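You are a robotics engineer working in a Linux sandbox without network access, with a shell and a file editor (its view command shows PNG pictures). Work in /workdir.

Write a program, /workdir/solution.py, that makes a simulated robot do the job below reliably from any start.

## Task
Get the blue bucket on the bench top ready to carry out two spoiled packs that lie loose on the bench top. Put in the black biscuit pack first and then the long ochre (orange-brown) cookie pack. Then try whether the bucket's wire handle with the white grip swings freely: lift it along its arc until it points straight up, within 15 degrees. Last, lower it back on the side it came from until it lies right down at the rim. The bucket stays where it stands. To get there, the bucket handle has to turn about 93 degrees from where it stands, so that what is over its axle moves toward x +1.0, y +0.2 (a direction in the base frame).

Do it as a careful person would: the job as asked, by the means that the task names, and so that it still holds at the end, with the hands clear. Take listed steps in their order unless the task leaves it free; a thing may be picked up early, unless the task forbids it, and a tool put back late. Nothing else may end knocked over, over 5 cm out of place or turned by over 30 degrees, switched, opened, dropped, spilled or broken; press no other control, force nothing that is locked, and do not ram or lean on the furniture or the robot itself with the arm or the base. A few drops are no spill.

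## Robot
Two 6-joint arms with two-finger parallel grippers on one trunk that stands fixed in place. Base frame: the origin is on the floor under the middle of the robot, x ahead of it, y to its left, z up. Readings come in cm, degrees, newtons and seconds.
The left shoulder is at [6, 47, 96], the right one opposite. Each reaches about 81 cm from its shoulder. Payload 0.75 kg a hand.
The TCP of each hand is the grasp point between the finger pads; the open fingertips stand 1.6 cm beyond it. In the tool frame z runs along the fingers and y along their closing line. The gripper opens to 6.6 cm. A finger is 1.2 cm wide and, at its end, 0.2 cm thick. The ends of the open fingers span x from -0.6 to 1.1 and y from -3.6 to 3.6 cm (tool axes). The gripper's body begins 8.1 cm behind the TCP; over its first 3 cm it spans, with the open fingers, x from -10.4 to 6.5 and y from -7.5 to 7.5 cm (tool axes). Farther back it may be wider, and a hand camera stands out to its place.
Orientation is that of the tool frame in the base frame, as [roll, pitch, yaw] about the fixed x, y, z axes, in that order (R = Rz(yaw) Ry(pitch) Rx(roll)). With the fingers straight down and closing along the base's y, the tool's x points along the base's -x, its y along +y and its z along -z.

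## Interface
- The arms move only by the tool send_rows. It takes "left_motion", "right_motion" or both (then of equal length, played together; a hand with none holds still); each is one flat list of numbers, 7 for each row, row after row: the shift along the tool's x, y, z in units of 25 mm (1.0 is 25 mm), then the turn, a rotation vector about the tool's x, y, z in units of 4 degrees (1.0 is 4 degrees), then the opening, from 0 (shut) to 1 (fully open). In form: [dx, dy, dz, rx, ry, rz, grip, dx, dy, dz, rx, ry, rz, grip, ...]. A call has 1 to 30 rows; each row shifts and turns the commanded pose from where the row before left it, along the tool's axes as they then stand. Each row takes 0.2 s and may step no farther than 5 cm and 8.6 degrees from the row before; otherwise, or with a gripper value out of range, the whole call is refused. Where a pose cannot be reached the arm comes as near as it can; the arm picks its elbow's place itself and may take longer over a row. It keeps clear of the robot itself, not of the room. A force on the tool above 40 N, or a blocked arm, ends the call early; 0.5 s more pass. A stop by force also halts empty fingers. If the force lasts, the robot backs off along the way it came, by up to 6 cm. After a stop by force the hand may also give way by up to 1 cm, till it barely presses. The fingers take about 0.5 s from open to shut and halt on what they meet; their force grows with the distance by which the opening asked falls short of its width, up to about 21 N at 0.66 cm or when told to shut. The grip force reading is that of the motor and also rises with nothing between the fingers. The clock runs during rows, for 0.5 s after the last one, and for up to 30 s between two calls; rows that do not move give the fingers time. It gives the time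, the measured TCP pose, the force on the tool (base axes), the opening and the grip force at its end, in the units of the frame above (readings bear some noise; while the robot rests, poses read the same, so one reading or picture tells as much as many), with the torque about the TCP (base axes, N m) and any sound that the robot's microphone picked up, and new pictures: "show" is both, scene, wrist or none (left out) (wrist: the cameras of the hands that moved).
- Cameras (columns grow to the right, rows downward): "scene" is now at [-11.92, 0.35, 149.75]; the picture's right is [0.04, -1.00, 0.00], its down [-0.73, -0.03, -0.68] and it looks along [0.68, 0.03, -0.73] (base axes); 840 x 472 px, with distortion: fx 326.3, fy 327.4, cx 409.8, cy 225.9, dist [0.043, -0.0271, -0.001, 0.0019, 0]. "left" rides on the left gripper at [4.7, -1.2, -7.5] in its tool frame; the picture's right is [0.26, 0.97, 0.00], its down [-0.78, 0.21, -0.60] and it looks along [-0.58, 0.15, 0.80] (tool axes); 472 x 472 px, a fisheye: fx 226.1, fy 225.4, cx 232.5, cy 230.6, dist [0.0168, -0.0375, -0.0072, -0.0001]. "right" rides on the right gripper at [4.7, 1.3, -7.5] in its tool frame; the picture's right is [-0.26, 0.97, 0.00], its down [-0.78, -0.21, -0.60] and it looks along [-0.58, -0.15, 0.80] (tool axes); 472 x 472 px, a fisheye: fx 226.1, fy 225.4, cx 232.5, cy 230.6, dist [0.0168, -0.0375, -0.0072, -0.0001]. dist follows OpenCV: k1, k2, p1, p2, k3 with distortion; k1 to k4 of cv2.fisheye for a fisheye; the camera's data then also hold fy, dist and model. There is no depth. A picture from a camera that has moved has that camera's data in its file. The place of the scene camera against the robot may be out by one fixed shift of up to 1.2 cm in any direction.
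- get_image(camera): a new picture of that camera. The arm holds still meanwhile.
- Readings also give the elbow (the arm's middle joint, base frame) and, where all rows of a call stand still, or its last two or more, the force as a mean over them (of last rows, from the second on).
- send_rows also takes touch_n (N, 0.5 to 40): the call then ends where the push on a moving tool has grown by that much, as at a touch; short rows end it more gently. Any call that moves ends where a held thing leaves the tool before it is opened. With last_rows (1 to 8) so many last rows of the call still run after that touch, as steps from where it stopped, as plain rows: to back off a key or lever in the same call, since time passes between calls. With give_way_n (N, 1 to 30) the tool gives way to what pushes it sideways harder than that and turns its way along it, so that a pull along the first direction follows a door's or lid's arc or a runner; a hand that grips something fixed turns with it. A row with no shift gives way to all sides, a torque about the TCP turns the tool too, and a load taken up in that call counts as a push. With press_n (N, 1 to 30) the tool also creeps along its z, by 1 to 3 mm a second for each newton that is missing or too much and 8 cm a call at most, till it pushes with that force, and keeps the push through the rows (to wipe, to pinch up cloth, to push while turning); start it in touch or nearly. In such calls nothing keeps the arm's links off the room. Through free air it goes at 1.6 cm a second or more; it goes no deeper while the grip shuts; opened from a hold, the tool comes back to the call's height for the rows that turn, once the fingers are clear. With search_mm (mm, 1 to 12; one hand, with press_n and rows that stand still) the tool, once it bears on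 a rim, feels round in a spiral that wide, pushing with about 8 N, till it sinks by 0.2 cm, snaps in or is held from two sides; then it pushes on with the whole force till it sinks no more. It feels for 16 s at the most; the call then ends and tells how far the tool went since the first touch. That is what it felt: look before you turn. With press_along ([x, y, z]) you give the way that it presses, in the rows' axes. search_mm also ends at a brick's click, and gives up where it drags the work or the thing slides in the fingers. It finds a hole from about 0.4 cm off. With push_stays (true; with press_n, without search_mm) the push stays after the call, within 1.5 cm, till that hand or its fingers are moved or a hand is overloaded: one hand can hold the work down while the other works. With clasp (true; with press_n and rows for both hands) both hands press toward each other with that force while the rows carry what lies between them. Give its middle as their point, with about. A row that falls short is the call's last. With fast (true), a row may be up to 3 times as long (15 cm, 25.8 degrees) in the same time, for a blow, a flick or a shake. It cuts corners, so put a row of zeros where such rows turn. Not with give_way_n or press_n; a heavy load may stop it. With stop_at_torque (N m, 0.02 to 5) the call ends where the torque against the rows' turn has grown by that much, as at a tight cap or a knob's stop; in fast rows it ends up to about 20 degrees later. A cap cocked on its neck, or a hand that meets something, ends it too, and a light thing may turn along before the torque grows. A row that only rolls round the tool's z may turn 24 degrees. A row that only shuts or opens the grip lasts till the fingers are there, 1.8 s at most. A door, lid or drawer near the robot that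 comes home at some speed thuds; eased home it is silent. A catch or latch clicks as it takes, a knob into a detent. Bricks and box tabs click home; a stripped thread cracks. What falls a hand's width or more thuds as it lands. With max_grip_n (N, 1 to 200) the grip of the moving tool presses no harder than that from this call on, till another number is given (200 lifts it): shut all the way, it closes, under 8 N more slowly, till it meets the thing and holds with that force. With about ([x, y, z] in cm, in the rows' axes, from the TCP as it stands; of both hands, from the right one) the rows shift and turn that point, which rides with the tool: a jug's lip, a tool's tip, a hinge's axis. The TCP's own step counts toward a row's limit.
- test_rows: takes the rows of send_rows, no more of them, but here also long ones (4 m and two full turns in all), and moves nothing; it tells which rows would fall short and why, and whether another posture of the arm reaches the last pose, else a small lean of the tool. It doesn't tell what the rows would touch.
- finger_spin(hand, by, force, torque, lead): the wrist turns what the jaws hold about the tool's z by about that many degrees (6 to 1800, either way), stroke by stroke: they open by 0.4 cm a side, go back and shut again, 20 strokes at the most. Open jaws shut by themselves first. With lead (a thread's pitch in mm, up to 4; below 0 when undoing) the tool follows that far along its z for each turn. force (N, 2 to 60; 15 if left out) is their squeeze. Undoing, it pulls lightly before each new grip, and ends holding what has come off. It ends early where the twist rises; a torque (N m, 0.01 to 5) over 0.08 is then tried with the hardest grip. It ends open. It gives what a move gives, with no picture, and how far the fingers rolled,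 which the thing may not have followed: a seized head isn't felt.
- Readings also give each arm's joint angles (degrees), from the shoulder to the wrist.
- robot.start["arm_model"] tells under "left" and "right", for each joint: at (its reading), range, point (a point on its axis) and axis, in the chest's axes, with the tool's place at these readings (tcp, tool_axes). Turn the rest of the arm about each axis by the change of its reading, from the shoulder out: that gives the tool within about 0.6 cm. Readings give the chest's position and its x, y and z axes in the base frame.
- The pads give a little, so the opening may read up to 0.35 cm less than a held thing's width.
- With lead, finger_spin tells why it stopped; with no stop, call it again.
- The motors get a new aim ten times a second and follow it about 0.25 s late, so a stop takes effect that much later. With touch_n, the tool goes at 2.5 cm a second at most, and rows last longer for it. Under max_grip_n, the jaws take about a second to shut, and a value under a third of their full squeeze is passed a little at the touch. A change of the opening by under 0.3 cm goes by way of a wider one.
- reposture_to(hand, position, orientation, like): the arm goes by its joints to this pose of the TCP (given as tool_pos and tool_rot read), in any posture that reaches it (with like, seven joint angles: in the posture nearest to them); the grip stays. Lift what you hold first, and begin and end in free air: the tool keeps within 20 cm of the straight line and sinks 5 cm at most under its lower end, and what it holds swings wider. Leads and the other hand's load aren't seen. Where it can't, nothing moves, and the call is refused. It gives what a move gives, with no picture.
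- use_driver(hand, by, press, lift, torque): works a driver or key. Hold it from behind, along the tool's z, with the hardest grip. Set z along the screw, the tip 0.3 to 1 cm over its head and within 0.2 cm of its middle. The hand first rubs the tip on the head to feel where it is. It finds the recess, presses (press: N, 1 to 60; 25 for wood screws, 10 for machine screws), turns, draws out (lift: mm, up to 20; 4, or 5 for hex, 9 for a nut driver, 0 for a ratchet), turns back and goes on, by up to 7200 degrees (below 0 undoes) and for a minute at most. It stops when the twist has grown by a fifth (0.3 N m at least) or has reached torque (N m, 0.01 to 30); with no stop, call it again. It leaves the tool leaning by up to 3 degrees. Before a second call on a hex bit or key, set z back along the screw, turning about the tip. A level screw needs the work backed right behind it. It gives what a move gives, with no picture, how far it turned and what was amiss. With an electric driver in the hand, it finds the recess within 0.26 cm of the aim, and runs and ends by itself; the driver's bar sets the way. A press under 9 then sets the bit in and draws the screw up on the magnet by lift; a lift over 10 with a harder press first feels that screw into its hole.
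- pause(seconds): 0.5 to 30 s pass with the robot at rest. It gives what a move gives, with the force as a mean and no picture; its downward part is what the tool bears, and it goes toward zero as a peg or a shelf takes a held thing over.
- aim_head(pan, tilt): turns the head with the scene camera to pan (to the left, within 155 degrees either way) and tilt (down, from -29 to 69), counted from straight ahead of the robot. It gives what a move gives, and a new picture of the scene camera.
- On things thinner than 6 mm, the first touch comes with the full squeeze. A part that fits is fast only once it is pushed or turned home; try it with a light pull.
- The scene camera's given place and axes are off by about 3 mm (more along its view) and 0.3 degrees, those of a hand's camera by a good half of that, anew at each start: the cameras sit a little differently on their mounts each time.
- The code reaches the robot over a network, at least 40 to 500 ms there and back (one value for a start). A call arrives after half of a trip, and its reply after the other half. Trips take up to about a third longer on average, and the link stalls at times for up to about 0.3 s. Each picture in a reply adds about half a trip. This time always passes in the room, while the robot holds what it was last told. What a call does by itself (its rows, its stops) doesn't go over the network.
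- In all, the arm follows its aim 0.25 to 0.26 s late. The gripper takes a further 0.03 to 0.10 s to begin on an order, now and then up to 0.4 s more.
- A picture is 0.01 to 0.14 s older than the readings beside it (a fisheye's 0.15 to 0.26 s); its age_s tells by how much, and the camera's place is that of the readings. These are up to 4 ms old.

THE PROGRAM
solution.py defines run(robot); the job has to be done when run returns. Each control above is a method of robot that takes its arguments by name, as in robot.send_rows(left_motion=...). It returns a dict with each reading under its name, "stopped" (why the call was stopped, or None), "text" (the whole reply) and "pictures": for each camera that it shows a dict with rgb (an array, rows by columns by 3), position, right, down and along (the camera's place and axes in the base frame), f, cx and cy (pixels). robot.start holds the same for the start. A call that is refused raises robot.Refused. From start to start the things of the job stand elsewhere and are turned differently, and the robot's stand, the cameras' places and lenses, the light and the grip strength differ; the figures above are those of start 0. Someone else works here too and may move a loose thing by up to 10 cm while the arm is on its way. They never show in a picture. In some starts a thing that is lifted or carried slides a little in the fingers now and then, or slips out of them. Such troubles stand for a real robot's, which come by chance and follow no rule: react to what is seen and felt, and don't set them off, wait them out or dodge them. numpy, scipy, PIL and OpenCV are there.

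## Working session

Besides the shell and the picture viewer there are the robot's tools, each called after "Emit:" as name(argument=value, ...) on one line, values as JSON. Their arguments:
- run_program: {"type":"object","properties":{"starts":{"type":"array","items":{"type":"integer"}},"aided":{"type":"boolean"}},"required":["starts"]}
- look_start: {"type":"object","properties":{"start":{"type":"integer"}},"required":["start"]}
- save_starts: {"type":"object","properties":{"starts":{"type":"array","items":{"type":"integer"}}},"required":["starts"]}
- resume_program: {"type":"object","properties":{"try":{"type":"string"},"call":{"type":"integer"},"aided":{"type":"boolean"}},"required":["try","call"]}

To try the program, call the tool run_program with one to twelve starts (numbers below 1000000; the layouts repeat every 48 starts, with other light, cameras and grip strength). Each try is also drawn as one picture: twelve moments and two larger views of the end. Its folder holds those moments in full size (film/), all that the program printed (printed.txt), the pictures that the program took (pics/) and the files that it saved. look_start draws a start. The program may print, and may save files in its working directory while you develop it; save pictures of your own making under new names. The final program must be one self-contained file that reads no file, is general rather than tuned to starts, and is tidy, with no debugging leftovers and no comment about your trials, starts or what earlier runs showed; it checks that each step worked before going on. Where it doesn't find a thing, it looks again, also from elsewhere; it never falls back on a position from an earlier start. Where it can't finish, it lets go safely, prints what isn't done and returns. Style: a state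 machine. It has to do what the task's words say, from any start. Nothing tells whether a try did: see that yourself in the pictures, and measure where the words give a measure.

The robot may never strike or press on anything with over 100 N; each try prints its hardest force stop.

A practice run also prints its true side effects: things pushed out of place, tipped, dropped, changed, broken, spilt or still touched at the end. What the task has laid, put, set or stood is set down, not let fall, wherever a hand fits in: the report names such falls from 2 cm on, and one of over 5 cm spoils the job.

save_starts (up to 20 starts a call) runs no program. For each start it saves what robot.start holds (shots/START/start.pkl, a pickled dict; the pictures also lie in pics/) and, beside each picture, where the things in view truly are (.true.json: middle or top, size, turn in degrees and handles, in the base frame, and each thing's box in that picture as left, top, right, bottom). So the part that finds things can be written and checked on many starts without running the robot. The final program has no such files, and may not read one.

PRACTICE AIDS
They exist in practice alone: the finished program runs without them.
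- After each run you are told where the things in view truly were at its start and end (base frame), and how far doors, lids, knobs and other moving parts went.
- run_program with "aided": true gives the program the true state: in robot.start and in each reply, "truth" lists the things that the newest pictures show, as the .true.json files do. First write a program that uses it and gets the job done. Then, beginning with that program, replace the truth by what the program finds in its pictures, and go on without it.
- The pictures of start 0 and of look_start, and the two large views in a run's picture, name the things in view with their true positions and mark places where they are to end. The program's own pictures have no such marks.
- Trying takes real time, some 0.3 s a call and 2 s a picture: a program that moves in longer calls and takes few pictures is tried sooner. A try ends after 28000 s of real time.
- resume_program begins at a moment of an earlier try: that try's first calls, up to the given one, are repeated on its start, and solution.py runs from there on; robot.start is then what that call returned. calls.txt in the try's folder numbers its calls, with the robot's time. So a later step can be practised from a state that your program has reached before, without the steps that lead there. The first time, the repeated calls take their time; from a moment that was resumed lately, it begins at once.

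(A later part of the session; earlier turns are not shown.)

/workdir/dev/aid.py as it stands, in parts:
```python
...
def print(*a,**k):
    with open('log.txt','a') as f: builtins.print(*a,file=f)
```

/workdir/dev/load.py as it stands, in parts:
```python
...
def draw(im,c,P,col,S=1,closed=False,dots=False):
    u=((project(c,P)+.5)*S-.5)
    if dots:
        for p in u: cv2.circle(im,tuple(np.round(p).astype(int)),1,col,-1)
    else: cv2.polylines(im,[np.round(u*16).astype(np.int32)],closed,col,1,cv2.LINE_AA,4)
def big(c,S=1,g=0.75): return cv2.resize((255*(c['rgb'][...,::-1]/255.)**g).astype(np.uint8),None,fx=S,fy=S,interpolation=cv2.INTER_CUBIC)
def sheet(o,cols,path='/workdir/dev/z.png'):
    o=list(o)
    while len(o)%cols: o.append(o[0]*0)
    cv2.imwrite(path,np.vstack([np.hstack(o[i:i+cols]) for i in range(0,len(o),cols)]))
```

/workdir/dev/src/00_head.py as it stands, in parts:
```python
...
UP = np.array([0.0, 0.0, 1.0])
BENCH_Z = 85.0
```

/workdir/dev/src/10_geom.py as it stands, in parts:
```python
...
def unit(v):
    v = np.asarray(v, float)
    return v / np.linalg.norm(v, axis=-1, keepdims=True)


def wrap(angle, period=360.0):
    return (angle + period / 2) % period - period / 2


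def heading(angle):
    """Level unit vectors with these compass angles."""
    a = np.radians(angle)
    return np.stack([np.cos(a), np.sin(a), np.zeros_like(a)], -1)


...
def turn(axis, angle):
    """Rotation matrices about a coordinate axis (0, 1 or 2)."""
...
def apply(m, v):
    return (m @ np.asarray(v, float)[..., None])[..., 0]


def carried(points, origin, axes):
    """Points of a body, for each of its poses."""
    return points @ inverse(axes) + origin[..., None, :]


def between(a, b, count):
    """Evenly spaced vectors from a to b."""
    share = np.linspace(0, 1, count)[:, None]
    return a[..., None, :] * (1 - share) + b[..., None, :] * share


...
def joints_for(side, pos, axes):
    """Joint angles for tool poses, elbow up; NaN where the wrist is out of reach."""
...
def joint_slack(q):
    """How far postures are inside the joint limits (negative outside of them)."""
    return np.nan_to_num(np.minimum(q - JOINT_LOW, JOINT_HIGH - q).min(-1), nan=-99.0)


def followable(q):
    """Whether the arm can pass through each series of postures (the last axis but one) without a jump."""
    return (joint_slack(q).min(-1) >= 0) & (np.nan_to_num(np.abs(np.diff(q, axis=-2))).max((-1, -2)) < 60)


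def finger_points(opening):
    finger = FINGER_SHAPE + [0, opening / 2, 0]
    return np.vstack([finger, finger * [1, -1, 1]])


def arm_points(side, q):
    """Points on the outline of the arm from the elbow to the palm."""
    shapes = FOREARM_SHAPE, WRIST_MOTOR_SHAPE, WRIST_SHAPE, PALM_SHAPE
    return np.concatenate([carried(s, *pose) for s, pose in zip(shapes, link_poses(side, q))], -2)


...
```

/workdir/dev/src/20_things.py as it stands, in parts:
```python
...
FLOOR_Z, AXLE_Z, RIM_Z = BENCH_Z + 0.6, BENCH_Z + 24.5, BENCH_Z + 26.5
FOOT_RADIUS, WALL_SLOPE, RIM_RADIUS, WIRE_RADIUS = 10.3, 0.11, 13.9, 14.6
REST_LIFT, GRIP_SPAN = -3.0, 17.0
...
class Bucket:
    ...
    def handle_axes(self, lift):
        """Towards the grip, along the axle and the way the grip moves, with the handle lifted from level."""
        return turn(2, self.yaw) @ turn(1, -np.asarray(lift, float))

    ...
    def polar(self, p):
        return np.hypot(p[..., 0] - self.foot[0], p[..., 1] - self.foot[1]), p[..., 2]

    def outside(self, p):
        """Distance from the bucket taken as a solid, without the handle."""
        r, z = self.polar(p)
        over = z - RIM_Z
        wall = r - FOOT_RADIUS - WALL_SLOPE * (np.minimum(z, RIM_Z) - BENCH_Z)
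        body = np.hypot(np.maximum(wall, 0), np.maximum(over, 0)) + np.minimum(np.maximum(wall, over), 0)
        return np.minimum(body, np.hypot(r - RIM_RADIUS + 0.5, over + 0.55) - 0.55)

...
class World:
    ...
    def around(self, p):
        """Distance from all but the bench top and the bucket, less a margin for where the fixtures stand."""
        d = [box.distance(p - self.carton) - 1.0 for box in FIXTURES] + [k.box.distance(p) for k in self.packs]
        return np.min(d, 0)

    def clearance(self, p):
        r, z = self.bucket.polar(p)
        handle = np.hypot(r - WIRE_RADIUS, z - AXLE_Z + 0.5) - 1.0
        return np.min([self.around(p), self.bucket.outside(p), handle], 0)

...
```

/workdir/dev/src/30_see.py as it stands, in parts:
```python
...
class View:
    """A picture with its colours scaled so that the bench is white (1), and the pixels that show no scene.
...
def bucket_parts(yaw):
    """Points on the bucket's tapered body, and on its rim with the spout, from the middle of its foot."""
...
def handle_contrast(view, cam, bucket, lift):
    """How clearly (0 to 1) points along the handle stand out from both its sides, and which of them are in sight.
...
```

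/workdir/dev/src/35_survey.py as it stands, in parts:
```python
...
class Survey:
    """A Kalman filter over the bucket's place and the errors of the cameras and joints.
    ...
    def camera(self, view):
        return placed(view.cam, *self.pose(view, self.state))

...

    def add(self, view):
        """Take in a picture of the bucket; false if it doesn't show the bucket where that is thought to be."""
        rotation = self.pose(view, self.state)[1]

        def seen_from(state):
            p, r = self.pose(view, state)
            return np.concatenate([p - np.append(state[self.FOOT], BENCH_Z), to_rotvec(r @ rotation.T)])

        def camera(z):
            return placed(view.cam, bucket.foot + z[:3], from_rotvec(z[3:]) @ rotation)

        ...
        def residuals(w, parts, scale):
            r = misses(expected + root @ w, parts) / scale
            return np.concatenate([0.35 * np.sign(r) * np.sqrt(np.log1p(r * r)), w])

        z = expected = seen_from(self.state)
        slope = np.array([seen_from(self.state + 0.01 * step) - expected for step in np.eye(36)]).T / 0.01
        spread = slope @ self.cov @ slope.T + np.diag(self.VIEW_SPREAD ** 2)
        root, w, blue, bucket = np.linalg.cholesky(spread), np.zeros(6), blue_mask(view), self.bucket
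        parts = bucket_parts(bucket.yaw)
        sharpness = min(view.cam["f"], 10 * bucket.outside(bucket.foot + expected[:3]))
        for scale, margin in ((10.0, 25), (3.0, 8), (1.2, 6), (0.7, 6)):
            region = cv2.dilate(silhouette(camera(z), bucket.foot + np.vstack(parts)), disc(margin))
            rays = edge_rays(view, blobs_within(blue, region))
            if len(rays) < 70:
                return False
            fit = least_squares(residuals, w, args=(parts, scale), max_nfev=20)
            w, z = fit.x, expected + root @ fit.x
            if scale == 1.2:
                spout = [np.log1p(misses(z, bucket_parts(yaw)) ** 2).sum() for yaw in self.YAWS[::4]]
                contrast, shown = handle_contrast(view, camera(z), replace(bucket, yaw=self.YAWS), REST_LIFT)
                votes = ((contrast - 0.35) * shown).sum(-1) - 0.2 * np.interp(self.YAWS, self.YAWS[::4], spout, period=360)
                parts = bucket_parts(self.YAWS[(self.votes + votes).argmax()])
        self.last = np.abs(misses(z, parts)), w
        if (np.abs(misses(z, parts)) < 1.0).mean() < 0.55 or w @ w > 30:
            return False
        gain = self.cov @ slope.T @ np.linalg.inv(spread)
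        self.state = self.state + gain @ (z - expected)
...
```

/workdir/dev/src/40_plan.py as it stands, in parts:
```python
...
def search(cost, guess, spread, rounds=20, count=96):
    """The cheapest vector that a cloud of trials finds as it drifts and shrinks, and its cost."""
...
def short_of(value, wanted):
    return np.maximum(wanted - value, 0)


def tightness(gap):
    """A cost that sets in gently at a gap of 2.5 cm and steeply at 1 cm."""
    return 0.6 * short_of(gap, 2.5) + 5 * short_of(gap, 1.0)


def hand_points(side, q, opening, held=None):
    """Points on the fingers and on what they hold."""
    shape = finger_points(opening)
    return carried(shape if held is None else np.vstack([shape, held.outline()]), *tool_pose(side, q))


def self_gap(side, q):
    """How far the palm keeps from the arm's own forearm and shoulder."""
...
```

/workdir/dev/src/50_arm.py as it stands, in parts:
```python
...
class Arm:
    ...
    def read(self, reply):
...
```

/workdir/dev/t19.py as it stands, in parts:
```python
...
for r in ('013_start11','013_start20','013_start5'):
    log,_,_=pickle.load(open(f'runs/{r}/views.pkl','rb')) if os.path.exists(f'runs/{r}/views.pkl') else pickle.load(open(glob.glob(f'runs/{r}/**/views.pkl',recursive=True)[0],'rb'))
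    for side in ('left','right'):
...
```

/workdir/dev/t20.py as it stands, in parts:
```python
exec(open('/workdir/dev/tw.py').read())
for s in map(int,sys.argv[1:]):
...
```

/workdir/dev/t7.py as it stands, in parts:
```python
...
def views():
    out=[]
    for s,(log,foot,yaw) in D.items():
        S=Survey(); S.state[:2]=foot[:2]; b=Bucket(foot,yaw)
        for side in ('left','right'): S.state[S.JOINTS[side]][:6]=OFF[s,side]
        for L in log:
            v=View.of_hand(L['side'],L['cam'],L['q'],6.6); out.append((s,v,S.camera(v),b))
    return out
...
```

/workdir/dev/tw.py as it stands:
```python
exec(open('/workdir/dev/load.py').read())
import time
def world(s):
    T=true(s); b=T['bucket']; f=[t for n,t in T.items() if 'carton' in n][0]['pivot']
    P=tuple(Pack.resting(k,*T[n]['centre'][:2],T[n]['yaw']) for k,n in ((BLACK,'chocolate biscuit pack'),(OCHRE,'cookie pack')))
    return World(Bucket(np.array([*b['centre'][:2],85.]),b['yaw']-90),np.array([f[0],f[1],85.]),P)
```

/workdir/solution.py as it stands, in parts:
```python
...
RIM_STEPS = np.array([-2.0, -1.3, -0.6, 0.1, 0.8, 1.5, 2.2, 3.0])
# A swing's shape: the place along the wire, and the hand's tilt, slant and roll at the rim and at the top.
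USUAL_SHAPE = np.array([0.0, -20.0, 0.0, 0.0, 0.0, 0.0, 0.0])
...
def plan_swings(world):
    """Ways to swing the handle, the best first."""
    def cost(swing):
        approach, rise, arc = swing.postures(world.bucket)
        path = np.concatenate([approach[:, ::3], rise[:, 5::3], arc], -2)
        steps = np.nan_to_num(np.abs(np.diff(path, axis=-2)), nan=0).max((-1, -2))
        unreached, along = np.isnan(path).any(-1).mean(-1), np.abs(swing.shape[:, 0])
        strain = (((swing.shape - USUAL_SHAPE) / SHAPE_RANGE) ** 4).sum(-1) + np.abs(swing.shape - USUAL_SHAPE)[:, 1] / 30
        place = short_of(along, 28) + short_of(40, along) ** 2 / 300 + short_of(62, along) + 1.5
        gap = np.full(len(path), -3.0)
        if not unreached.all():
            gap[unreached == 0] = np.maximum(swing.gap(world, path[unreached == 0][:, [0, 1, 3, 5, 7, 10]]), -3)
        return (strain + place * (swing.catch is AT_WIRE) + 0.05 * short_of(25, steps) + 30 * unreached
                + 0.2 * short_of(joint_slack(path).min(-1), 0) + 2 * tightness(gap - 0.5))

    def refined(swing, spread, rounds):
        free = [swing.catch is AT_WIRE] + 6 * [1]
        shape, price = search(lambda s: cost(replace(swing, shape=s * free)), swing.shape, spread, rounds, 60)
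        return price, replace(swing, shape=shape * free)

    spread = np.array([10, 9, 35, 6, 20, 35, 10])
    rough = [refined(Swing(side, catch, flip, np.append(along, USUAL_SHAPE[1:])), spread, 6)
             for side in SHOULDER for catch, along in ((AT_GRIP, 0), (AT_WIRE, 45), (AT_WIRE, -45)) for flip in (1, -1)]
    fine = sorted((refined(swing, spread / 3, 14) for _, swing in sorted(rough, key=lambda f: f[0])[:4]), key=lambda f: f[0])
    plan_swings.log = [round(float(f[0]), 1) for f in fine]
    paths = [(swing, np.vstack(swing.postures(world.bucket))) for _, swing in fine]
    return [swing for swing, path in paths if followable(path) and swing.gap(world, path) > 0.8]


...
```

View /workdir/dev/z.png

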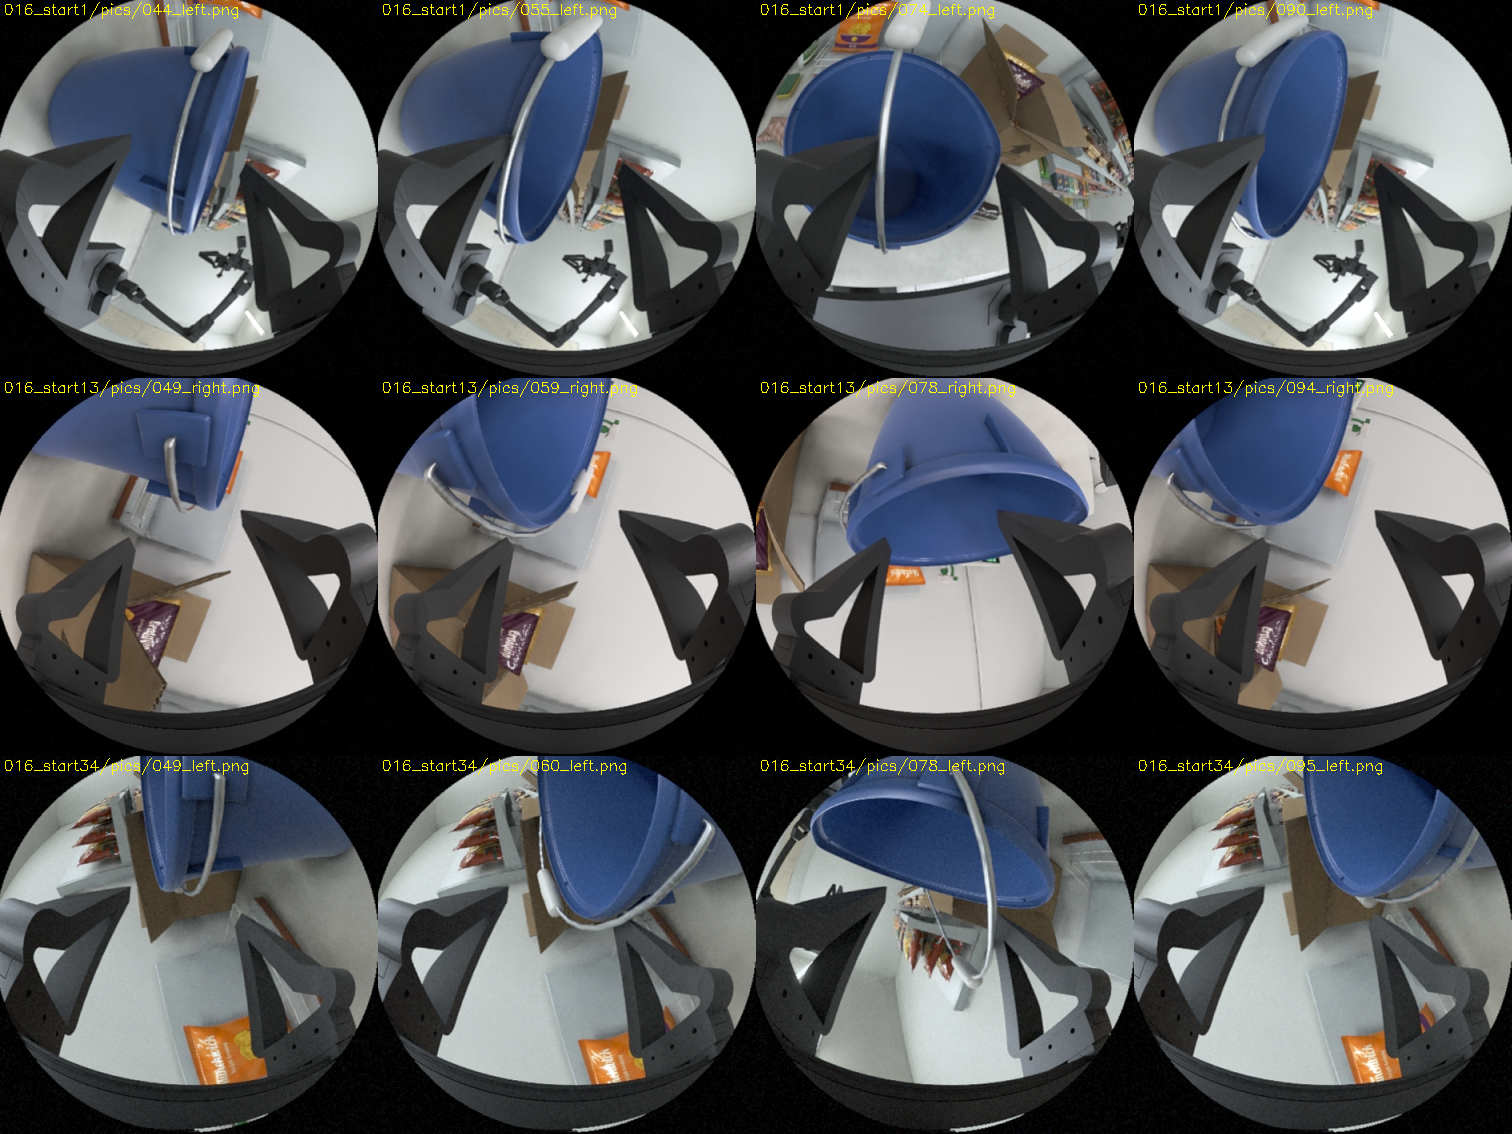

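```bash
cd /workdir
cp dev/src/45_handle.py dev/src_old/45_handle_tilt.py
cat > dev/src/45_handle.py <<'E'


# ---------------------------------------------------------------- planning the handle's swing

TOP_LIFT = 84.0
# Heights of the lower finger over the rim at which the hand stops and corrects itself while it passes there.
RIM_STEPS = np.array([-2.0, -1.3, -0.6, 0.1, 0.8, 1.5, 2.4])
# A swing's shape: the place along the wire, and the hand's tilt, slant and roll at the rim and at the top.
SHAPE_RANGE = np.array([np.inf, 9.0, 50.0, 8.0, 35.0, 55.0, 20.0])


@dataclass(frozen=True)
class Catch:
    """How the half-open fingers straddle the handle: its radius there, their opening, how near to the bucket's
    axis their tips pass the rim, and how far they reach beyond the handle over the rim and at the top."""
    radius: float
    opening: float
    tips: float
    depths: tuple


AT_GRIP, AT_WIRE = Catch(1.0, 3.8, 14.1, (1.2, 2.2)), Catch(0.2, 2.4, 13.95, (1.2, 2.1))


@dataclass(frozen=True, eq=False)
class Swing:
    """A way to lift the handle on one finger; flip tells which.

    The hand turns with the handle and slides little under it, or else the handle would drag the bucket along.
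    """
    side: str
    catch: Catch
    flip: int
    shape: np.ndarray

    def lifts(self, top=TOP_LIFT):
        """The handle's angles at rest, at the steps past the rim and along its arc."""
        lever = WIRE_RADIUS * np.cos(np.radians(self.shape[..., :1]))
        low = np.degrees(np.arcsin(np.clip((RIM_Z + RIM_STEPS + self.catch.radius - AXLE_Z) / lever, -0.9, 0.9)))
        return np.concatenate([0 * lever + REST_LIFT, low, between(low[..., -1:], 0 * lever + top, 8)[..., 1:, 0]], -1)

    def postures(self, bucket, ease=0.0, top=TOP_LIFT):
        """Those that come in under the resting handle, and those that hold it at each of its lifts."""
        catch, along, lift = self.catch, self.shape[..., :1], self.lifts(top)
        share = (short_of(lift[..., 5:6], lift) / (top - lift[..., 5:6]))[..., None]
        tilt, slant, roll = np.moveaxis(self.shape[..., None, 1:4] * (1 - share) + self.shape[..., None, 4:] * share, -1, 0)
        axes = (bucket.handle_axes(lift) @ turn(2, along) @ turn(1, tilt) @ turn(2, slant) @ turn(0, roll)
                @ np.array([[0, 0, -1], [-self.flip, 0, 0], [0, self.flip, 0]]))
        wire = bucket.wire(along + 0 * lift, lift)
        depth = np.interp(share, (0, 1), catch.depths)
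        pos = wire - apply(axes, [0.3, self.flip * (catch.radius - catch.opening / 2), 1.6] - depth * UP)
        out = unit(wire - bucket.axle)
        out = unit(out - axes[..., 1] * (out * axes[..., 1]).sum(-1, keepdims=True))
        tips = finger_points(catch.opening)
        for _ in range(3):
            r, z = bucket.polar(carried(tips[tips[:, 2] > -5], pos, axes))
            pos = pos + out * short_of(r, catch.tips + ease - 1.5 * short_of(RIM_Z + 0.3, z)).max(-1, keepdims=True)
        entry = pos[..., 0, :] - (catch.opening / 2 - catch.radius) * UP
        away = unit((out[..., 0, :] - axes[..., 0, :, 2]) * [1, 1, 0])
        return (joints_for(self.side, between(entry + 6 * away, entry, 4), axes[..., :1, :, :]),
                joints_for(self.side, pos, axes))

    def gap(self, world, path):
        """The least gap round the arm in these postures, but for that between the fingers and the bucket."""
        points, fingers = arm_points(self.side, path), hand_points(self.side, path, self.catch.opening)
        gaps = (world.clearance(points).min(-1), world.around(fingers[..., ::2, :]).min(-1),
                self_gap(self.side, path) + 2.0, points[..., 2].min(-1) - BENCH_Z, joint_slack(path) * 0.5 + 1.5)
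        return np.min(gaps, 0).min(-1)


def plan_swings(world):
    """Ways to swing the handle, the best first."""
    def cost(swing):
        approach, lifting = swing.postures(world.bucket)
        path = np.concatenate([approach[:, ::3], lifting[:, 5:6], lifting[:, 7:]], -2)
        steps = np.nan_to_num(np.abs(np.diff(path, axis=-2)), nan=0).max((-1, -2))
        unreached, along = np.isnan(path).any(-1).mean(-1), np.abs(swing.shape[:, 0])
        strain = ((swing.shape / SHAPE_RANGE) ** 4).sum(-1)
        place = short_of(along, 28) + short_of(34, along) ** 2 / 250 + short_of(60, along) + 1.5
        gap = np.full(len(path), -3.0)
        if not unreached.all():
            gap[unreached == 0] = np.maximum(swing.gap(world, path[unreached == 0][:, [0, 1, 3, 5, 7, 10]]), -3)
        return (strain + place * (swing.catch is AT_WIRE) + 0.05 * short_of(25, steps) + 30 * unreached
                + 0.2 * short_of(joint_slack(path).min(-1), 0) + 2 * tightness(gap - 0.5))

    def refined(swing, spread, rounds):
        free = [swing.catch is AT_WIRE] + 6 * [1]
        shape, price = search(lambda s: cost(replace(swing, shape=s * free)), swing.shape, spread, rounds, 60)
        return price, replace(swing, shape=shape * free)

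    spread = np.array([10, 5, 35, 4, 20, 35, 10])
    rough = [refined(Swing(side, catch, flip, np.append(along, np.zeros(6))), spread, 6)
             for side in SHOULDER for catch, along in ((AT_GRIP, 0), (AT_WIRE, 45), (AT_WIRE, -45)) for flip in (1, -1)]
    fine = sorted((refined(swing, spread / 3, 14) for _, swing in sorted(rough, key=lambda f: f[0])[:4]), key=lambda f: f[0])
    plan_swings.log = [round(float(f[0]), 1) for f in fine]
    paths = [(swing, np.vstack(swing.postures(world.bucket))) for _, swing in fine]
    return [swing for swing, path in paths if followable(path) and swing.gap(world, path) > 0.8]
E
python3 - <<'E'
p='/workdir/dev/src/35_survey.py'; s=open(p).read()
s=s.replace('''    def add(self, view):
        """Take in a picture of the bucket; false if it doesn't show the bucket where that is thought to be."""''','''    def loosen(self, by):
        """Allow for the bucket having been nudged."""
        self.cov[self.FOOT, self.FOOT] += by ** 2 * np.eye(2)

    def handle_lift(self, view):
        """How far the handle is lifted in a picture, or None. The bucket may have turned a little with it."""
        bucket, cam, lifts = self.bucket, self.camera(view), np.arange(REST_LIFT, 125.0)
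        yaws = bucket.yaw + np.arange(-12, 12.1, 1.5)
        found = [handle_contrast(view, cam, replace(bucket, yaw=yaw), lifts) for yaw in yaws]
        votes = np.array([((contrast - 0.35) * shown).sum(-1) for contrast, shown in found])
        votes -= 0.1 * np.abs(yaws - bucket.yaw)[:, None]
        row, column = np.unravel_index(votes.argmax(), votes.shape)
        self.log = yaws[row], votes.max(), votes[:, np.abs(lifts - lifts[column]) > 12].max()
        return lifts[column] if votes.max() > 5 else None

    def add(self, view, resting=True):
        """Take in a picture of the bucket; false if it doesn't show the bucket where that is thought to be."""''')
s=s.replace("            if scale == 1.2:\n","            if scale == 1.2 and resting:\n")
s=s.replace("        parts = bucket_parts(bucket.yaw)\n        sharp","        parts, votes = bucket_parts(bucket.yaw), 0.0\n        sharp")
open(p,'w').write(s)
E
cat > dev/t18.py <<'E'
exec(open('/workdir/dev/tw.py').read())
for s in map(int,sys.argv[1:]):
    W=replace(world(s),packs=()); t=time.time(); S=plan_swings(W)
    if S: ap,arc=S[0].postures(W.bucket)
    print(s,W.bucket.foot[:2],wrap(W.bucket.yaw),plan_swings.log,len(S),*([S[0].side,S[0].flip,S[0].shape.round(),ap[-1].round(),arc[-1].round(),S[0].gap(W,np.vstack([ap,arc])).round(1)] if S else []),round(time.time()-t,1),flush=True)
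E
cat > dev/t21.py <<'E'
exec(open('/workdir/dev/tw.py').read())
import subprocess
O=[]
for r in sys.argv[1:]:
    V,st,cov,votes=pickle.load(open(f'runs/{r}/views.pkl','rb'))
    S=Survey(); S.state,S.cov,S.votes=st,cov,votes
    print(r,S.bucket)
    for tag,d in V:
        if tag=='add': continue
        v=View(**d); S.loosen(0.5); t=time.time(); ok=S.add(v,False); l=S.handle_lift(v)
        print('  ',tag,ok,np.median(S.last[0]).round(2),(S.last[0]<1).mean().round(2),S.bucket.foot[:2],l and 90-l,np.round(S.log,1),round(time.time()-t,1))
        c=S.camera(v); im=big(c,1)
        if l is not None: draw(im,c,replace(S.bucket,yaw=S.log[0]).wire(np.arange(-90,91,4.),l),(0,0,255))
        draw(im,c,S.bucket.foot+bucket_parts(S.bucket.yaw)[1][270:360],(0,255,0)); O.append(im)
sheet(O,4)
E
export OMP_NUM_THREADS=1; python3 dev/t21.py 016_start1 016_start34 016_start3 016_start13 & python3 dev/t18.py 0 1 4 13 14 15 21 31 34 > /tmp/a.txt; wait; cat /tmp/a.txt
```

```text
016_start1 Bucket(foot=array([48.1 , -2.86, 85.  ]), yaw=np.float64(85.0))
   3 False 2.34 0.44 [48.1  -2.86] 81.0 [85.  14.4 -1.8] 0.7
   top True 0.47 0.58 [48.12 -3.31] 9.0 [88.   9.   5.1] 0.6
   3 True 0.36 0.73 [47.99 -3.18] 93.0 [85.   8.  -1.1] 0.7
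016_start34 Bucket(foot=array([ 51.68, -11.08,  85.  ]), yaw=np.float64(358.0))
   3 True 0.48 0.59 [ 51.78 -11.1 ] 76.0 [358.   22.7   5.3] 0.6
   top False 1.1 0.49 [ 51.78 -11.1 ] 32.0 [359.5   9.7   4.7] 0.7
   3 True 0.27 0.82 [ 49.95 -11.34] 26.0 [365.5  12.1   5.3] 0.7
016_start3 Bucket(foot=array([46.87, -4.11, 85.  ]), yaw=np.float64(176.0))
   3 False 13.74 0.39 [46.87 -4.11] 74.0 [182.    8.6   1.3] 0.6
   top True 0.35 0.59 [46.96 -4.31] None [176.    4.8   4. ] 0.5
   3 False 12.0 0.37 [46.96 -4.31] 74.0 [168.5   7.8   0.2] 0.6
016_start13 Bucket(foot=array([ 54.24, -10.27,  85.  ]), yaw=np.float64(340.0))
   3 True 0.62 0.69 [54.4  -9.76] 80.0 [340.    9.3   2.1] 0.6
   top True 0.13 0.86 [54.   -9.95] None [340.    4.5   3.5] 0.6
   3 True 0.15 0.86 [53.87 -9.98] None [340.    3.4   1.4] 0.6
0 [44.2  7.9] -171.0 [0.2, 1.5, 1.6, 2.2] 4 left 1 [  0.   0.  -1.   0.  16. -35.   3.] [-86.  24.  92.  91.  95. -26.] [-45.  26.  25.  -5.  88.  39.] 3.0 4.8
1 [48.2 -3. ] 85.0 [1.6, 2.2, 3.0, 3.0] 4 left -1 [ 28.   3. -22.  -1.  14.  25.  -1.] [ -23.   16.  107. -108.   73.   39.] [-64.  33.  26.  33.  75. -56.] 3.3 4.1
4 [56.  -5.8] 91.0 [2.3, 2.3, 2.6, 3.1] 4 right -1 [44. -1. 39. -1. -5. 24. -3.] [ 71.  54.  36. -90.  77.  -1.] [ 61.  21.  59. -59.  65.  66.] 3.1 3.9
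13 [ 54.6 -10. ] -17.0 [26.8, 27.6, 99.9, 100.2] 0 2.4
14 [37.8 -1.5] -6.0 [2.1, 2.4, 6.1, 7.3] 3 left -1 [42. -1. 38. -2.  1.  5.  1.] [-22.  42.  58. -91.  84.  10.] [-35.  21.  45. -43.  91.  49.] 3.0 4.3
15 [53.9  6.2] 24.0 [2.1, 2.3, 102.0, 102.0] 2 left 1 [41. -3. 40.  0. -2.  8. -4.] [  -8.   32.   76.  -96.   67. -164.] [ -25.   17.   54.  -33.   72. -139.] 2.9 2.6
21 [ 54.1 -15. ] -27.0 [33.2, 33.6, 40.4, 44.2] 0 3.8
31 [51.1  8.6] 10.0 [3.0, 3.2, 37.6, 38.5] 2 left 1 [47. -3. 46. -2. -3.  3. -3.] [  -7.   30.   78.  -94.   70. -161.] [ -17.   16.   58.  -44.   81. -121.] 3.0 3.9
34 [ 51.9 -11.1] -3.0 [5.7, 6.4, 36.8, 37.3] 2 left 1 [59.  5. 52. -5. -6. 18. -7.] [ -28.   44.   57. -104.   45. -165.] [ -30.   39.   41.  -70.   63. -105.] 2.0 4.1
```

View /workdir/dev/z.png

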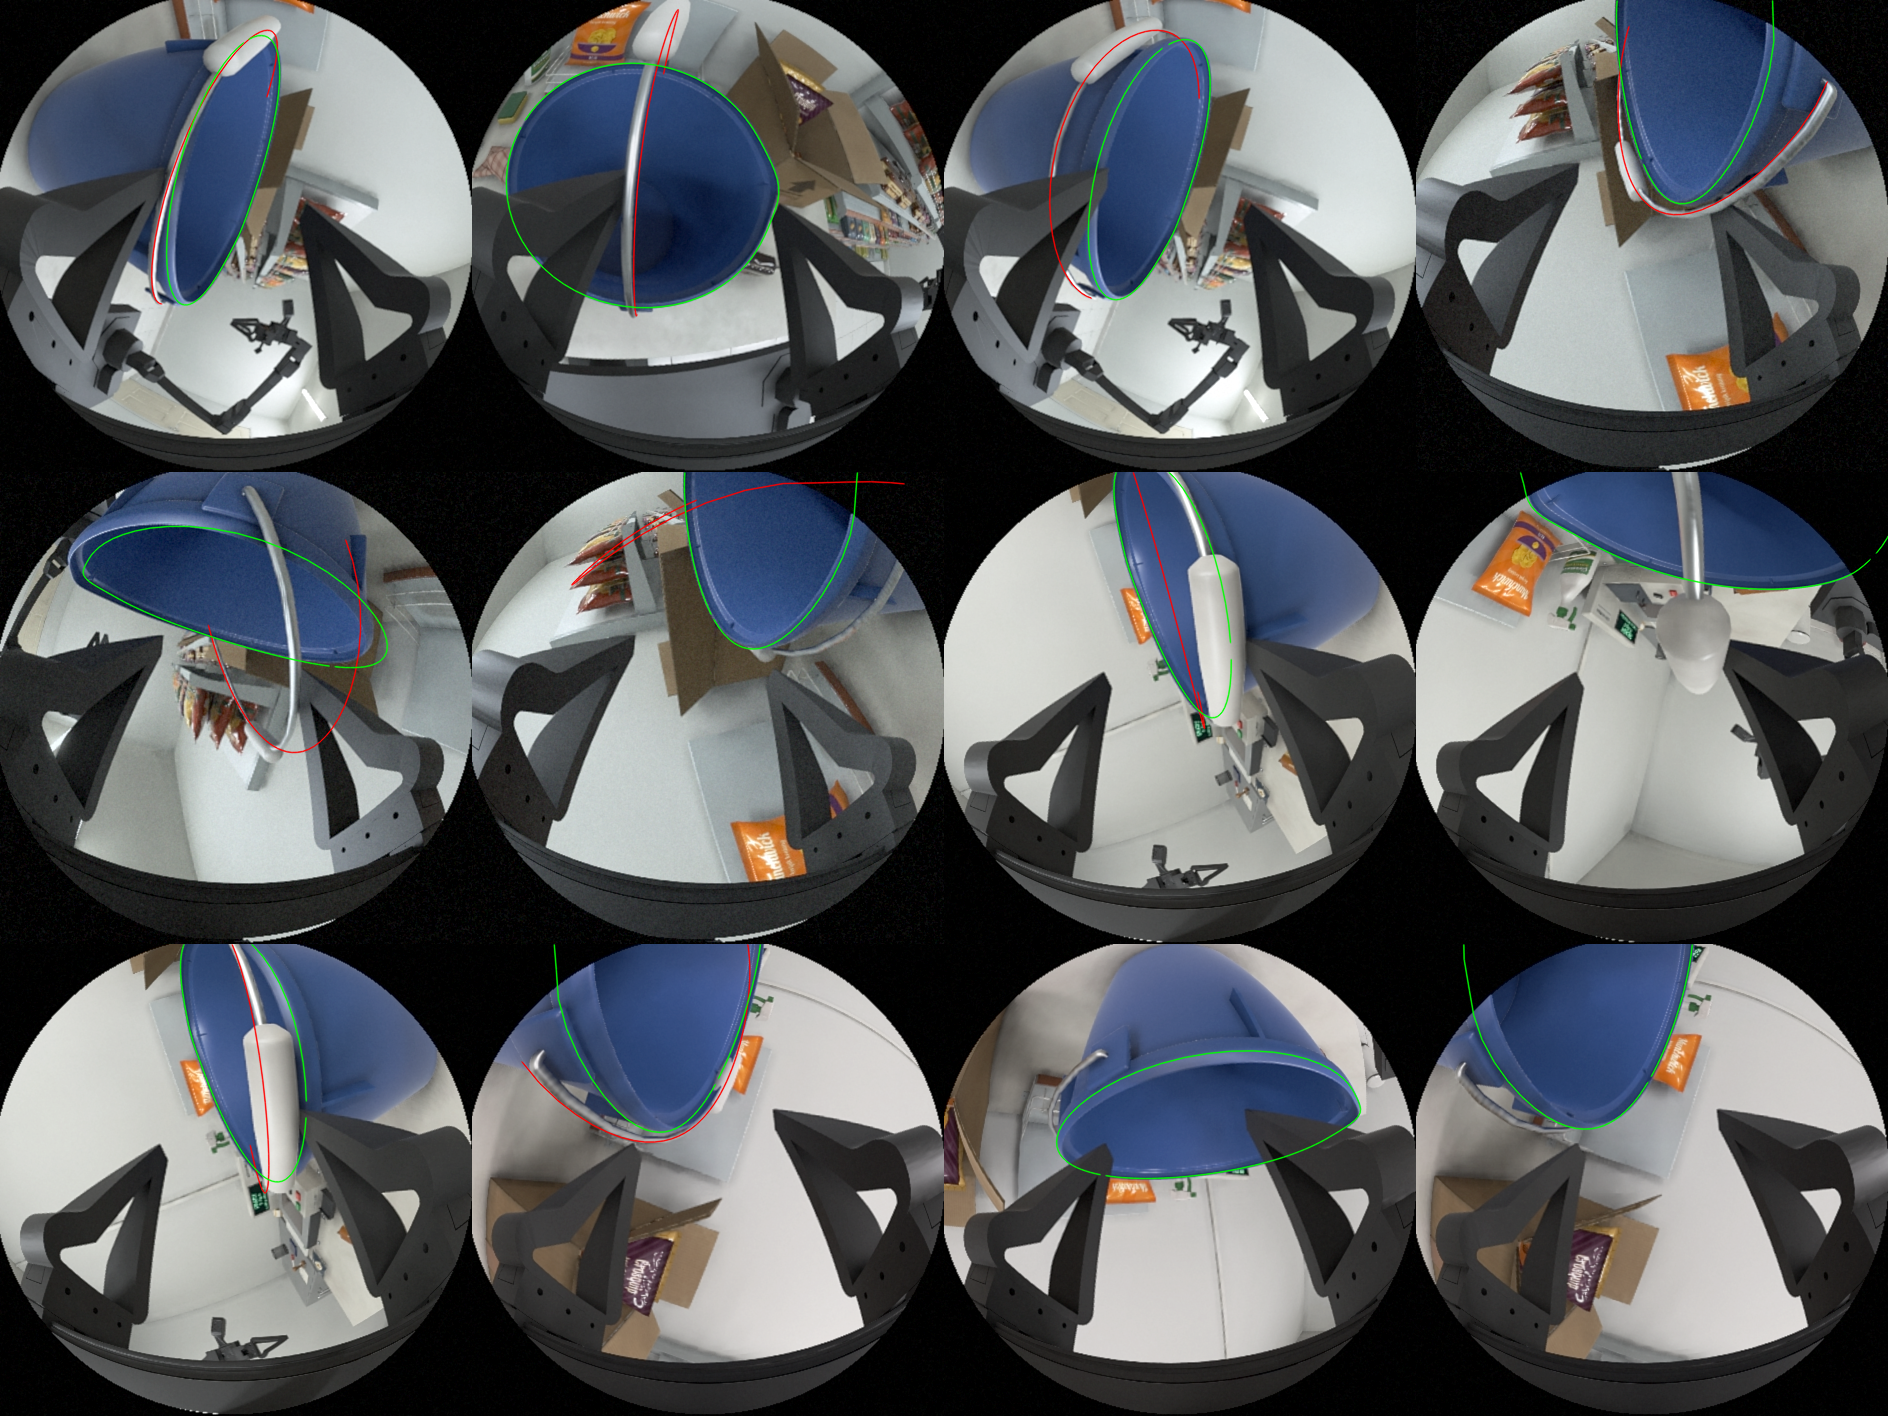

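```bash
cd /workdir; cp dev/src/45_handle.py dev/src_old/45_handle_cage.py
cat > dev/src/45_handle.py <<'E'


# ---------------------------------------------------------------- planning the handle's swing

TOP_LIFT = 84.0
# Heights of the handle over the rim at which the hand stops and corrects itself while it passes there.
RIM_STEPS = np.array([-1.6, -0.8, 0.0, 0.8, 1.6])
# A swing's shape: the place along the wire, the hand's slant to the wire, and its tilt at the rim and at the top.
SHAPE_RANGE = np.array([np.inf, 45.0, 25.0, 45.0])


@dataclass(frozen=True)
class Catch:
    """The handle's radius where it is pinched, and the fingers' opening as they come in."""
    radius: float
    opening: float


AT_GRIP, AT_WIRE = Catch(1.0, 3.4), Catch(0.2, 1.7)


@dataclass(frozen=True, eq=False)
class Swing:
    """A way to pinch the handle with the very fingertips, which have to pass the rim, and to turn with it."""
    side: str
    catch: Catch
    flip: int
    shape: np.ndarray

    def lifts(self, top=TOP_LIFT):
        """The handle's angles at rest, at the steps past the rim and along its arc."""
        lever = WIRE_RADIUS * np.cos(np.radians(self.shape[..., :1]))
        low = np.degrees(np.arcsin(np.clip((RIM_Z + RIM_STEPS - AXLE_Z) / lever, -0.9, 0.9)))
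        return np.concatenate([0 * lever + REST_LIFT, low, between(low[..., -1:], 0 * lever + top, 8)[..., 1:, 0]], -1)

    def poses(self, bucket, bite, top=TOP_LIFT):
        """The tool's poses at these lifts, with a corner of the fingertips this far past the handle's middle."""
        along, slant, first, last = np.moveaxis(self.shape[..., None, :], -1, 0)
        lift = self.lifts(top)
        tilt = first + (last - first) * (lift - REST_LIFT) / (top - REST_LIFT)
        pads = bucket.handle_axes(lift) @ turn(2, along) @ turn(1, tilt)
        axes = pads @ turn(2, slant) @ np.array([[0, 0, -1], [-self.flip, 0, 0], [0, self.flip, 0]])
        tip = bucket.wire(along + 0 * lift, lift) - (bite - 0.85 * np.abs(np.sin(np.radians(slant))))[..., None] * pads[..., 0]
        return tip - apply(axes, [0.25, 0, 1.6]), axes

    def postures(self, bucket, bite, top=TOP_LIFT):
        """Those that come in round the resting handle, and those that hold it at each of its lifts."""
        pos, axes = self.poses(bucket, bite, top)
        out = heading(bucket.yaw + self.shape[..., 0])
        closing, fingers = axes[..., 0, :, 1], axes[..., 0, :, 2]
        away = unit(out - closing * (out * closing).sum(-1, keepdims=True) - fingers)
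        approach = between(pos[..., 0, :] + 6 * away, pos[..., 0, :], 4)
        return joints_for(self.side, approach, axes[..., :1, :, :]), joints_for(self.side, pos, axes)

    def room(self, bucket, bite):
        """How near to the bucket's axis the fingertips pass the rim."""
        pos, axes = self.poses(bucket, bite)
        tips = finger_points(2 * self.catch.radius)
        r, z = bucket.polar(carried(tips[tips[:, 2] > -1], pos[..., :6, :], axes[..., :6, :, :]))
        return (r + short_of(RIM_Z, z) + short_of(z, RIM_Z - 1.5)).min((-1, -2))

    def gap(self, world, path):
        """The least gap round the arm in these postures, but for that between the fingertips and the bucket."""
        points, fingers = arm_points(self.side, path), hand_points(self.side, path, self.catch.opening)
        roots = fingers[..., finger_points(0)[:, 2] < -1, :]
        gaps = (world.clearance(points).min(-1), world.around(fingers[..., ::2, :]).min(-1),
                world.bucket.outside(roots).min(-1) + 1.5,
                self_gap(self.side, path) + 2.0, points[..., 2].min(-1) - BENCH_Z, joint_slack(path) * 0.5 + 1.5)
        return np.min(gaps, 0).min(-1)


def plan_swings(world):
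    """Ways to swing the handle, the best first."""
    def cost(swing):
        approach, lifting = swing.postures(world.bucket, 0.45)
        path = np.concatenate([approach[:, ::3], lifting[:, 5:]], -2)
        steps = np.nan_to_num(np.abs(np.diff(path, axis=-2)), nan=0).max((-1, -2))
        unreached, (along, _, first, last) = np.isnan(path).any(-1).mean(-1), swing.shape.T
        strain = ((swing.shape / SHAPE_RANGE) ** 4).sum(-1) + ((last - first) / 25) ** 2
        place = short_of(abs(along), 27) + short_of(30, abs(along)) ** 2 / 300 + short_of(60, abs(along)) + 1.0
        gap = np.full(len(path), -3.0)
        if not unreached.all():
            gap[unreached == 0] = np.maximum(swing.gap(world, path[unreached == 0][:, [0, 1, 3, 5, 7, 9]]), -3)
        return (strain + place * (swing.catch is AT_WIRE) + 0.05 * short_of(25, steps) + 30 * unreached
                + 15 * short_of(swing.room(world.bucket, 0.45), 14.1)
                + 0.2 * short_of(joint_slack(path).min(-1), 0) + 2 * tightness(gap - 0.5))

    def refined(swing, spread, rounds):
        free = [swing.catch is AT_WIRE, 1, 1, 1]
        shape, price = search(lambda s: cost(replace(swing, shape=s * free)), swing.shape, spread, rounds, 48)
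        return price, replace(swing, shape=shape * free)

    spread = np.array([10, 35, 15, 20])
    rough = [refined(Swing(side, catch, flip, np.array([along, 0, 0, 0])), spread, 6)
             for side in SHOULDER for catch, along in ((AT_GRIP, 0), (AT_WIRE, 45), (AT_WIRE, -45)) for flip in (1, -1)]
    fine = sorted((refined(swing, spread / 3, 10) for _, swing in sorted(rough, key=lambda f: f[0])[:4]), key=lambda f: f[0])
    plan_swings.log = [round(float(f[0]), 1) for f in fine]
    paths = [(swing, np.vstack(swing.postures(world.bucket, 0.45))) for _, swing in fine]
    return [swing for swing, path in paths if followable(path) and swing.gap(world, path) > 0.8]
E
cat > dev/t18.py <<'E'
exec(open('/workdir/dev/tw.py').read())
for s in map(int,sys.argv[1:]):
    W=replace(world(s),packs=()); t=time.time(); S=plan_swings(W)
    if S: ap,arc=S[0].postures(W.bucket,.45)
    print(s,wrap(W.bucket.yaw),plan_swings.log,len(S),*([S[0].side,S[0].flip,S[0].shape.round(),S[0].room(W.bucket,.45).round(2),ap[-1].round(),arc[-1].round(),S[0].gap(W,np.vstack([ap,arc])).round(1)] if S else []),flush=True)
E
export OMP_NUM_THREADS=1; python3 dev/t18.py $(seq 0 17) > /tmp/a.txt & python3 dev/t18.py $(seq 18 35) > /tmp/b.txt; wait; cat /tmp/a.txt /tmp/b.txt | sed 's/\. / /g; s/  */ /g'
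```

```text
0 -171.0 [0.7, 1.1, 2.5, 2.6] 4 left 1 [ 0 -40 -1 8.] 14.1 [-81 2 125 118 60 -43.] [-41 24 26 -15 91 39.] 3.4
1 85.0 [2.4, 2.9, 3.2, 5.5] 4 left 1 [36 36 -2 5.] 14.09 [-63 3 120 122 49 -46.] [-73 22 57 66 68 100.] 4.4
2 76.0 [1.7, 1.8, 2.5, 5.3] 4 left -1 [30 2 -3 9.] 14.1 [ -30 -5 131 -122 53 45.] [-64 25 25 14 97 -44.] 3.2
3 175.0 [1.6, 1.9, 2.4, 2.5] 4 right -1 [28 6 -3 8.] 14.1 [ 72 -4 129 -122 53 45.] [ 37 25 26 15 95 -42.] 3.4
4 91.0 [2.3, 2.5, 3.7, 16.9] 3 right -1 [44 37 -1 -3.] 14.09 [ 72 53 37 -89 79 -2.] [ 66 18 70 -80 64 80.] 3.5
5 -179.0 [0.5, 1.2, 1.6, 2.5] 4 left 1 [ 0 -36 -1 8.] 14.1 [-88 -2 129 117 62 -43.] [-46 22 27 -16 95 41.] 3.7
6 69.0 [1.2, 2.6, 2.6, 10.0] 4 left -1 [30 9 -3 6.] 14.1 [ -19 9 114 -111 60 36.] [-53 25 28 11 87 -30.] 4.2
7 72.0 [1.6, 2.5, 4.6, 5.8] 4 left -1 [30 16 -3 7.] 14.1 [ -28 7 116 -127 46 46.] [-57 29 26 18 81 -37.] 3.3
8 99.0 [2.3, 3.0, 3.8, 5.2] 4 left 1 [36 33 -2 3.] 14.09 [-58 4 119 117 54 -43.] [-65 29 43 64 78 105.] 4.4
9 77.0 [2.5, 2.6, 3.8, 6.8] 4 left 1 [34 32 0 7.] 14.08 [-48 8 115 162 36 -77.] [-65 25 48 47 58 118.] 3.2
10 107.0 [1.2, 1.9, 3.0, 5.7] 4 right -1 [34 26 -1 -2.] 14.1 [ 89 47 49 -89 101 4.] [ 78 2 75 -53 73 59.] 3.0
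11 89.0 [2.2, 2.7, 3.6, 4.5] 4 left 1 [35 32 -2 4.] 14.09 [-74 -0 124 114 58 -43.] [-80 26 46 63 82 103.] 4.3
12 22.0 [1.2, 1.2, 17.3, 21.8] 2 left -1 [35 25 -1 -2.] 14.1 [-20 35 71 -93 79 14.] [-42 6 70 -30 52 29.] 3.0
13 -17.0 [24.3, 31.9, 55.0, 72.3] 0
14 -6.0 [2.0, 2.8, 6.5, 8.0] 3 left -1 [45 32 -1 -2.] 14.1 [-21 42 58 -90 89 8.] [-26 8 81 -75 70 80.] 3.0
15 24.0 [2.1, 2.2, 53.1, 63.2] 2 left 1 [42 38 -1 -3.] 14.09 [ -8 31 78 -97 70 -162.] [-19 4 90 -79 46 -99.] 3.0
16 -104.0 [1.6, 2.4, 2.6, 6.1] 4 left 1 [-39 -31 -1 -2.] 14.09 [-79 52 39 90 85 1.] [-69 13 69 62 61 -64.] 3.1
17 95.0 [2.1, 2.4, 3.6, 4.0] 4 left 1 [35 30 -2 3.] 14.09 [-79 -1 126 108 64 -40.] [-81 29 40 64 90 103.] 4.0
18 -92.0 [1.7, 2.7, 3.1, 8.5] 4 left 1 [-40 -32 -2 0.] 14.09 [-72 51 42 90 88 -1.] [-65 12 71 68 69 -69.] 3.2
19 87.0 [2.2, 2.5, 3.6, 3.9] 4 left -1 [30 6 0 16.] 14.08 [ -30 -2 130 -143 47 60.] [-56 27 26 14 87 -47.] 3.5
20 178.0 [1.9, 2.3, 2.4, 2.4] 4 right -1 [27 12 0 9.] 14.08 [ 67 -3 130 -139 48 57.] [ 36 26 27 20 89 -46.] 3.8
21 -27.0 [23.4, 34.1, 41.6, 45.5] 1 right -1 [-67 -61 9 -33.] 14.06 [ 17 -3 130 168 41 110.] [ 17 10 130 164 89 4.] 0.9
22 111.0 [2.2, 2.2, 3.4, 6.1] 4 left 1 [37 30 -3 10.] 14.09 [-63 8 113 105 64 -35.] [-65 38 26 64 85 105.] 3.4
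23 -81.0 [2.3, 2.7, 3.6, 4.8] 4 right -1 [-36 -34 -2 4.] 14.09 [ 76 3 121 -117 55 43.] [ 83 26 49 -65 76 -102.] 4.4
24 26.0 [1.1, 1.3, 17.7, 26.7] 2 left -1 [33 18 -2 -2.] 14.1 [-15 49 46 -91 89 3.] [-38 16 49 -23 70 22.] 3.0
25 -180.0 [2.1, 2.3, 2.4, 2.4] 4 right -1 [28 5 3 13.] 14.06 [ 64 -5 136 -141 54 59.] [ 35 25 27 16 93 -49.] 3.8
26 -76.0 [1.9, 2.5, 4.9, 8.5] 4 right 1 [-31 -17 -2 12.] 14.09 [ 31 7 115 139 40 -55.] [ 56 30 27 -18 75 40.] 3.9
27 -88.0 [2.1, 2.9, 2.9, 3.3] 4 right -1 [-34 -31 -2 2.] 14.09 [ 86 -4 129 -108 65 41.] [ 88 24 48 -64 90 -101.] 4.0
28 80.0 [0.2, 1.2, 2.5, 4.5] 4 left -1 [-0 29 0 5.] 14.1 [ -8 -8 137 -110 71 41.] [-58 18 31 15 104 -44.] 3.0
29 22.0 [1.8, 1.8, 33.7, 39.7] 2 left 1 [41 33 -1 -2.] 14.09 [ -13 31 78 -96 72 -162.] [ -27 2 87 -66 44 -113.] 3.1
30 6.0 [2.7, 2.8, 35.0, 36.5] 2 left 1 [48 39 -2 -1.] 14.09 [ -6 27 83 -92 82 -161.] [ -9 3 97 -89 74 -86.] 3.0
31 10.0 [3.2, 3.3, 38.0, 43.0] 2 left 1 [50 42 -2 0.] 14.09 [ -5 29 80 -94 74 -163.] [ -8 11 91 -95 72 -83.] 3.0
32 25.0 [1.0, 1.1, 1.7, 2.6] 4 left -1 [31 13 -1 -2.] 14.1 [-10 28 83 -87 100 20.] [-40 -7 76 -21 72 22.] 3.0
33 177.0 [0.8, 1.3, 1.9, 2.4] 4 right -1 [-0 38 -1 11.] 14.1 [ 83 -0 127 -120 58 45.] [ 44 24 25 15 91 -43.] 3.2
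34 -3.0 [6.7, 7.2, 33.1, 38.0] 2 left -1 [60 51 -1 -0.] 14.09 [-28 41 59 -97 44 10.] [ -28 41 59 -118 69 104.] 3.0
35 78.0 [2.4, 2.4, 3.9, 6.8] 4 left -1 [33 11 -3 19.] 14.09 [ -35 7 116 -142 38 57.] [-56 30 27 12 73 -41.] 3.8
```

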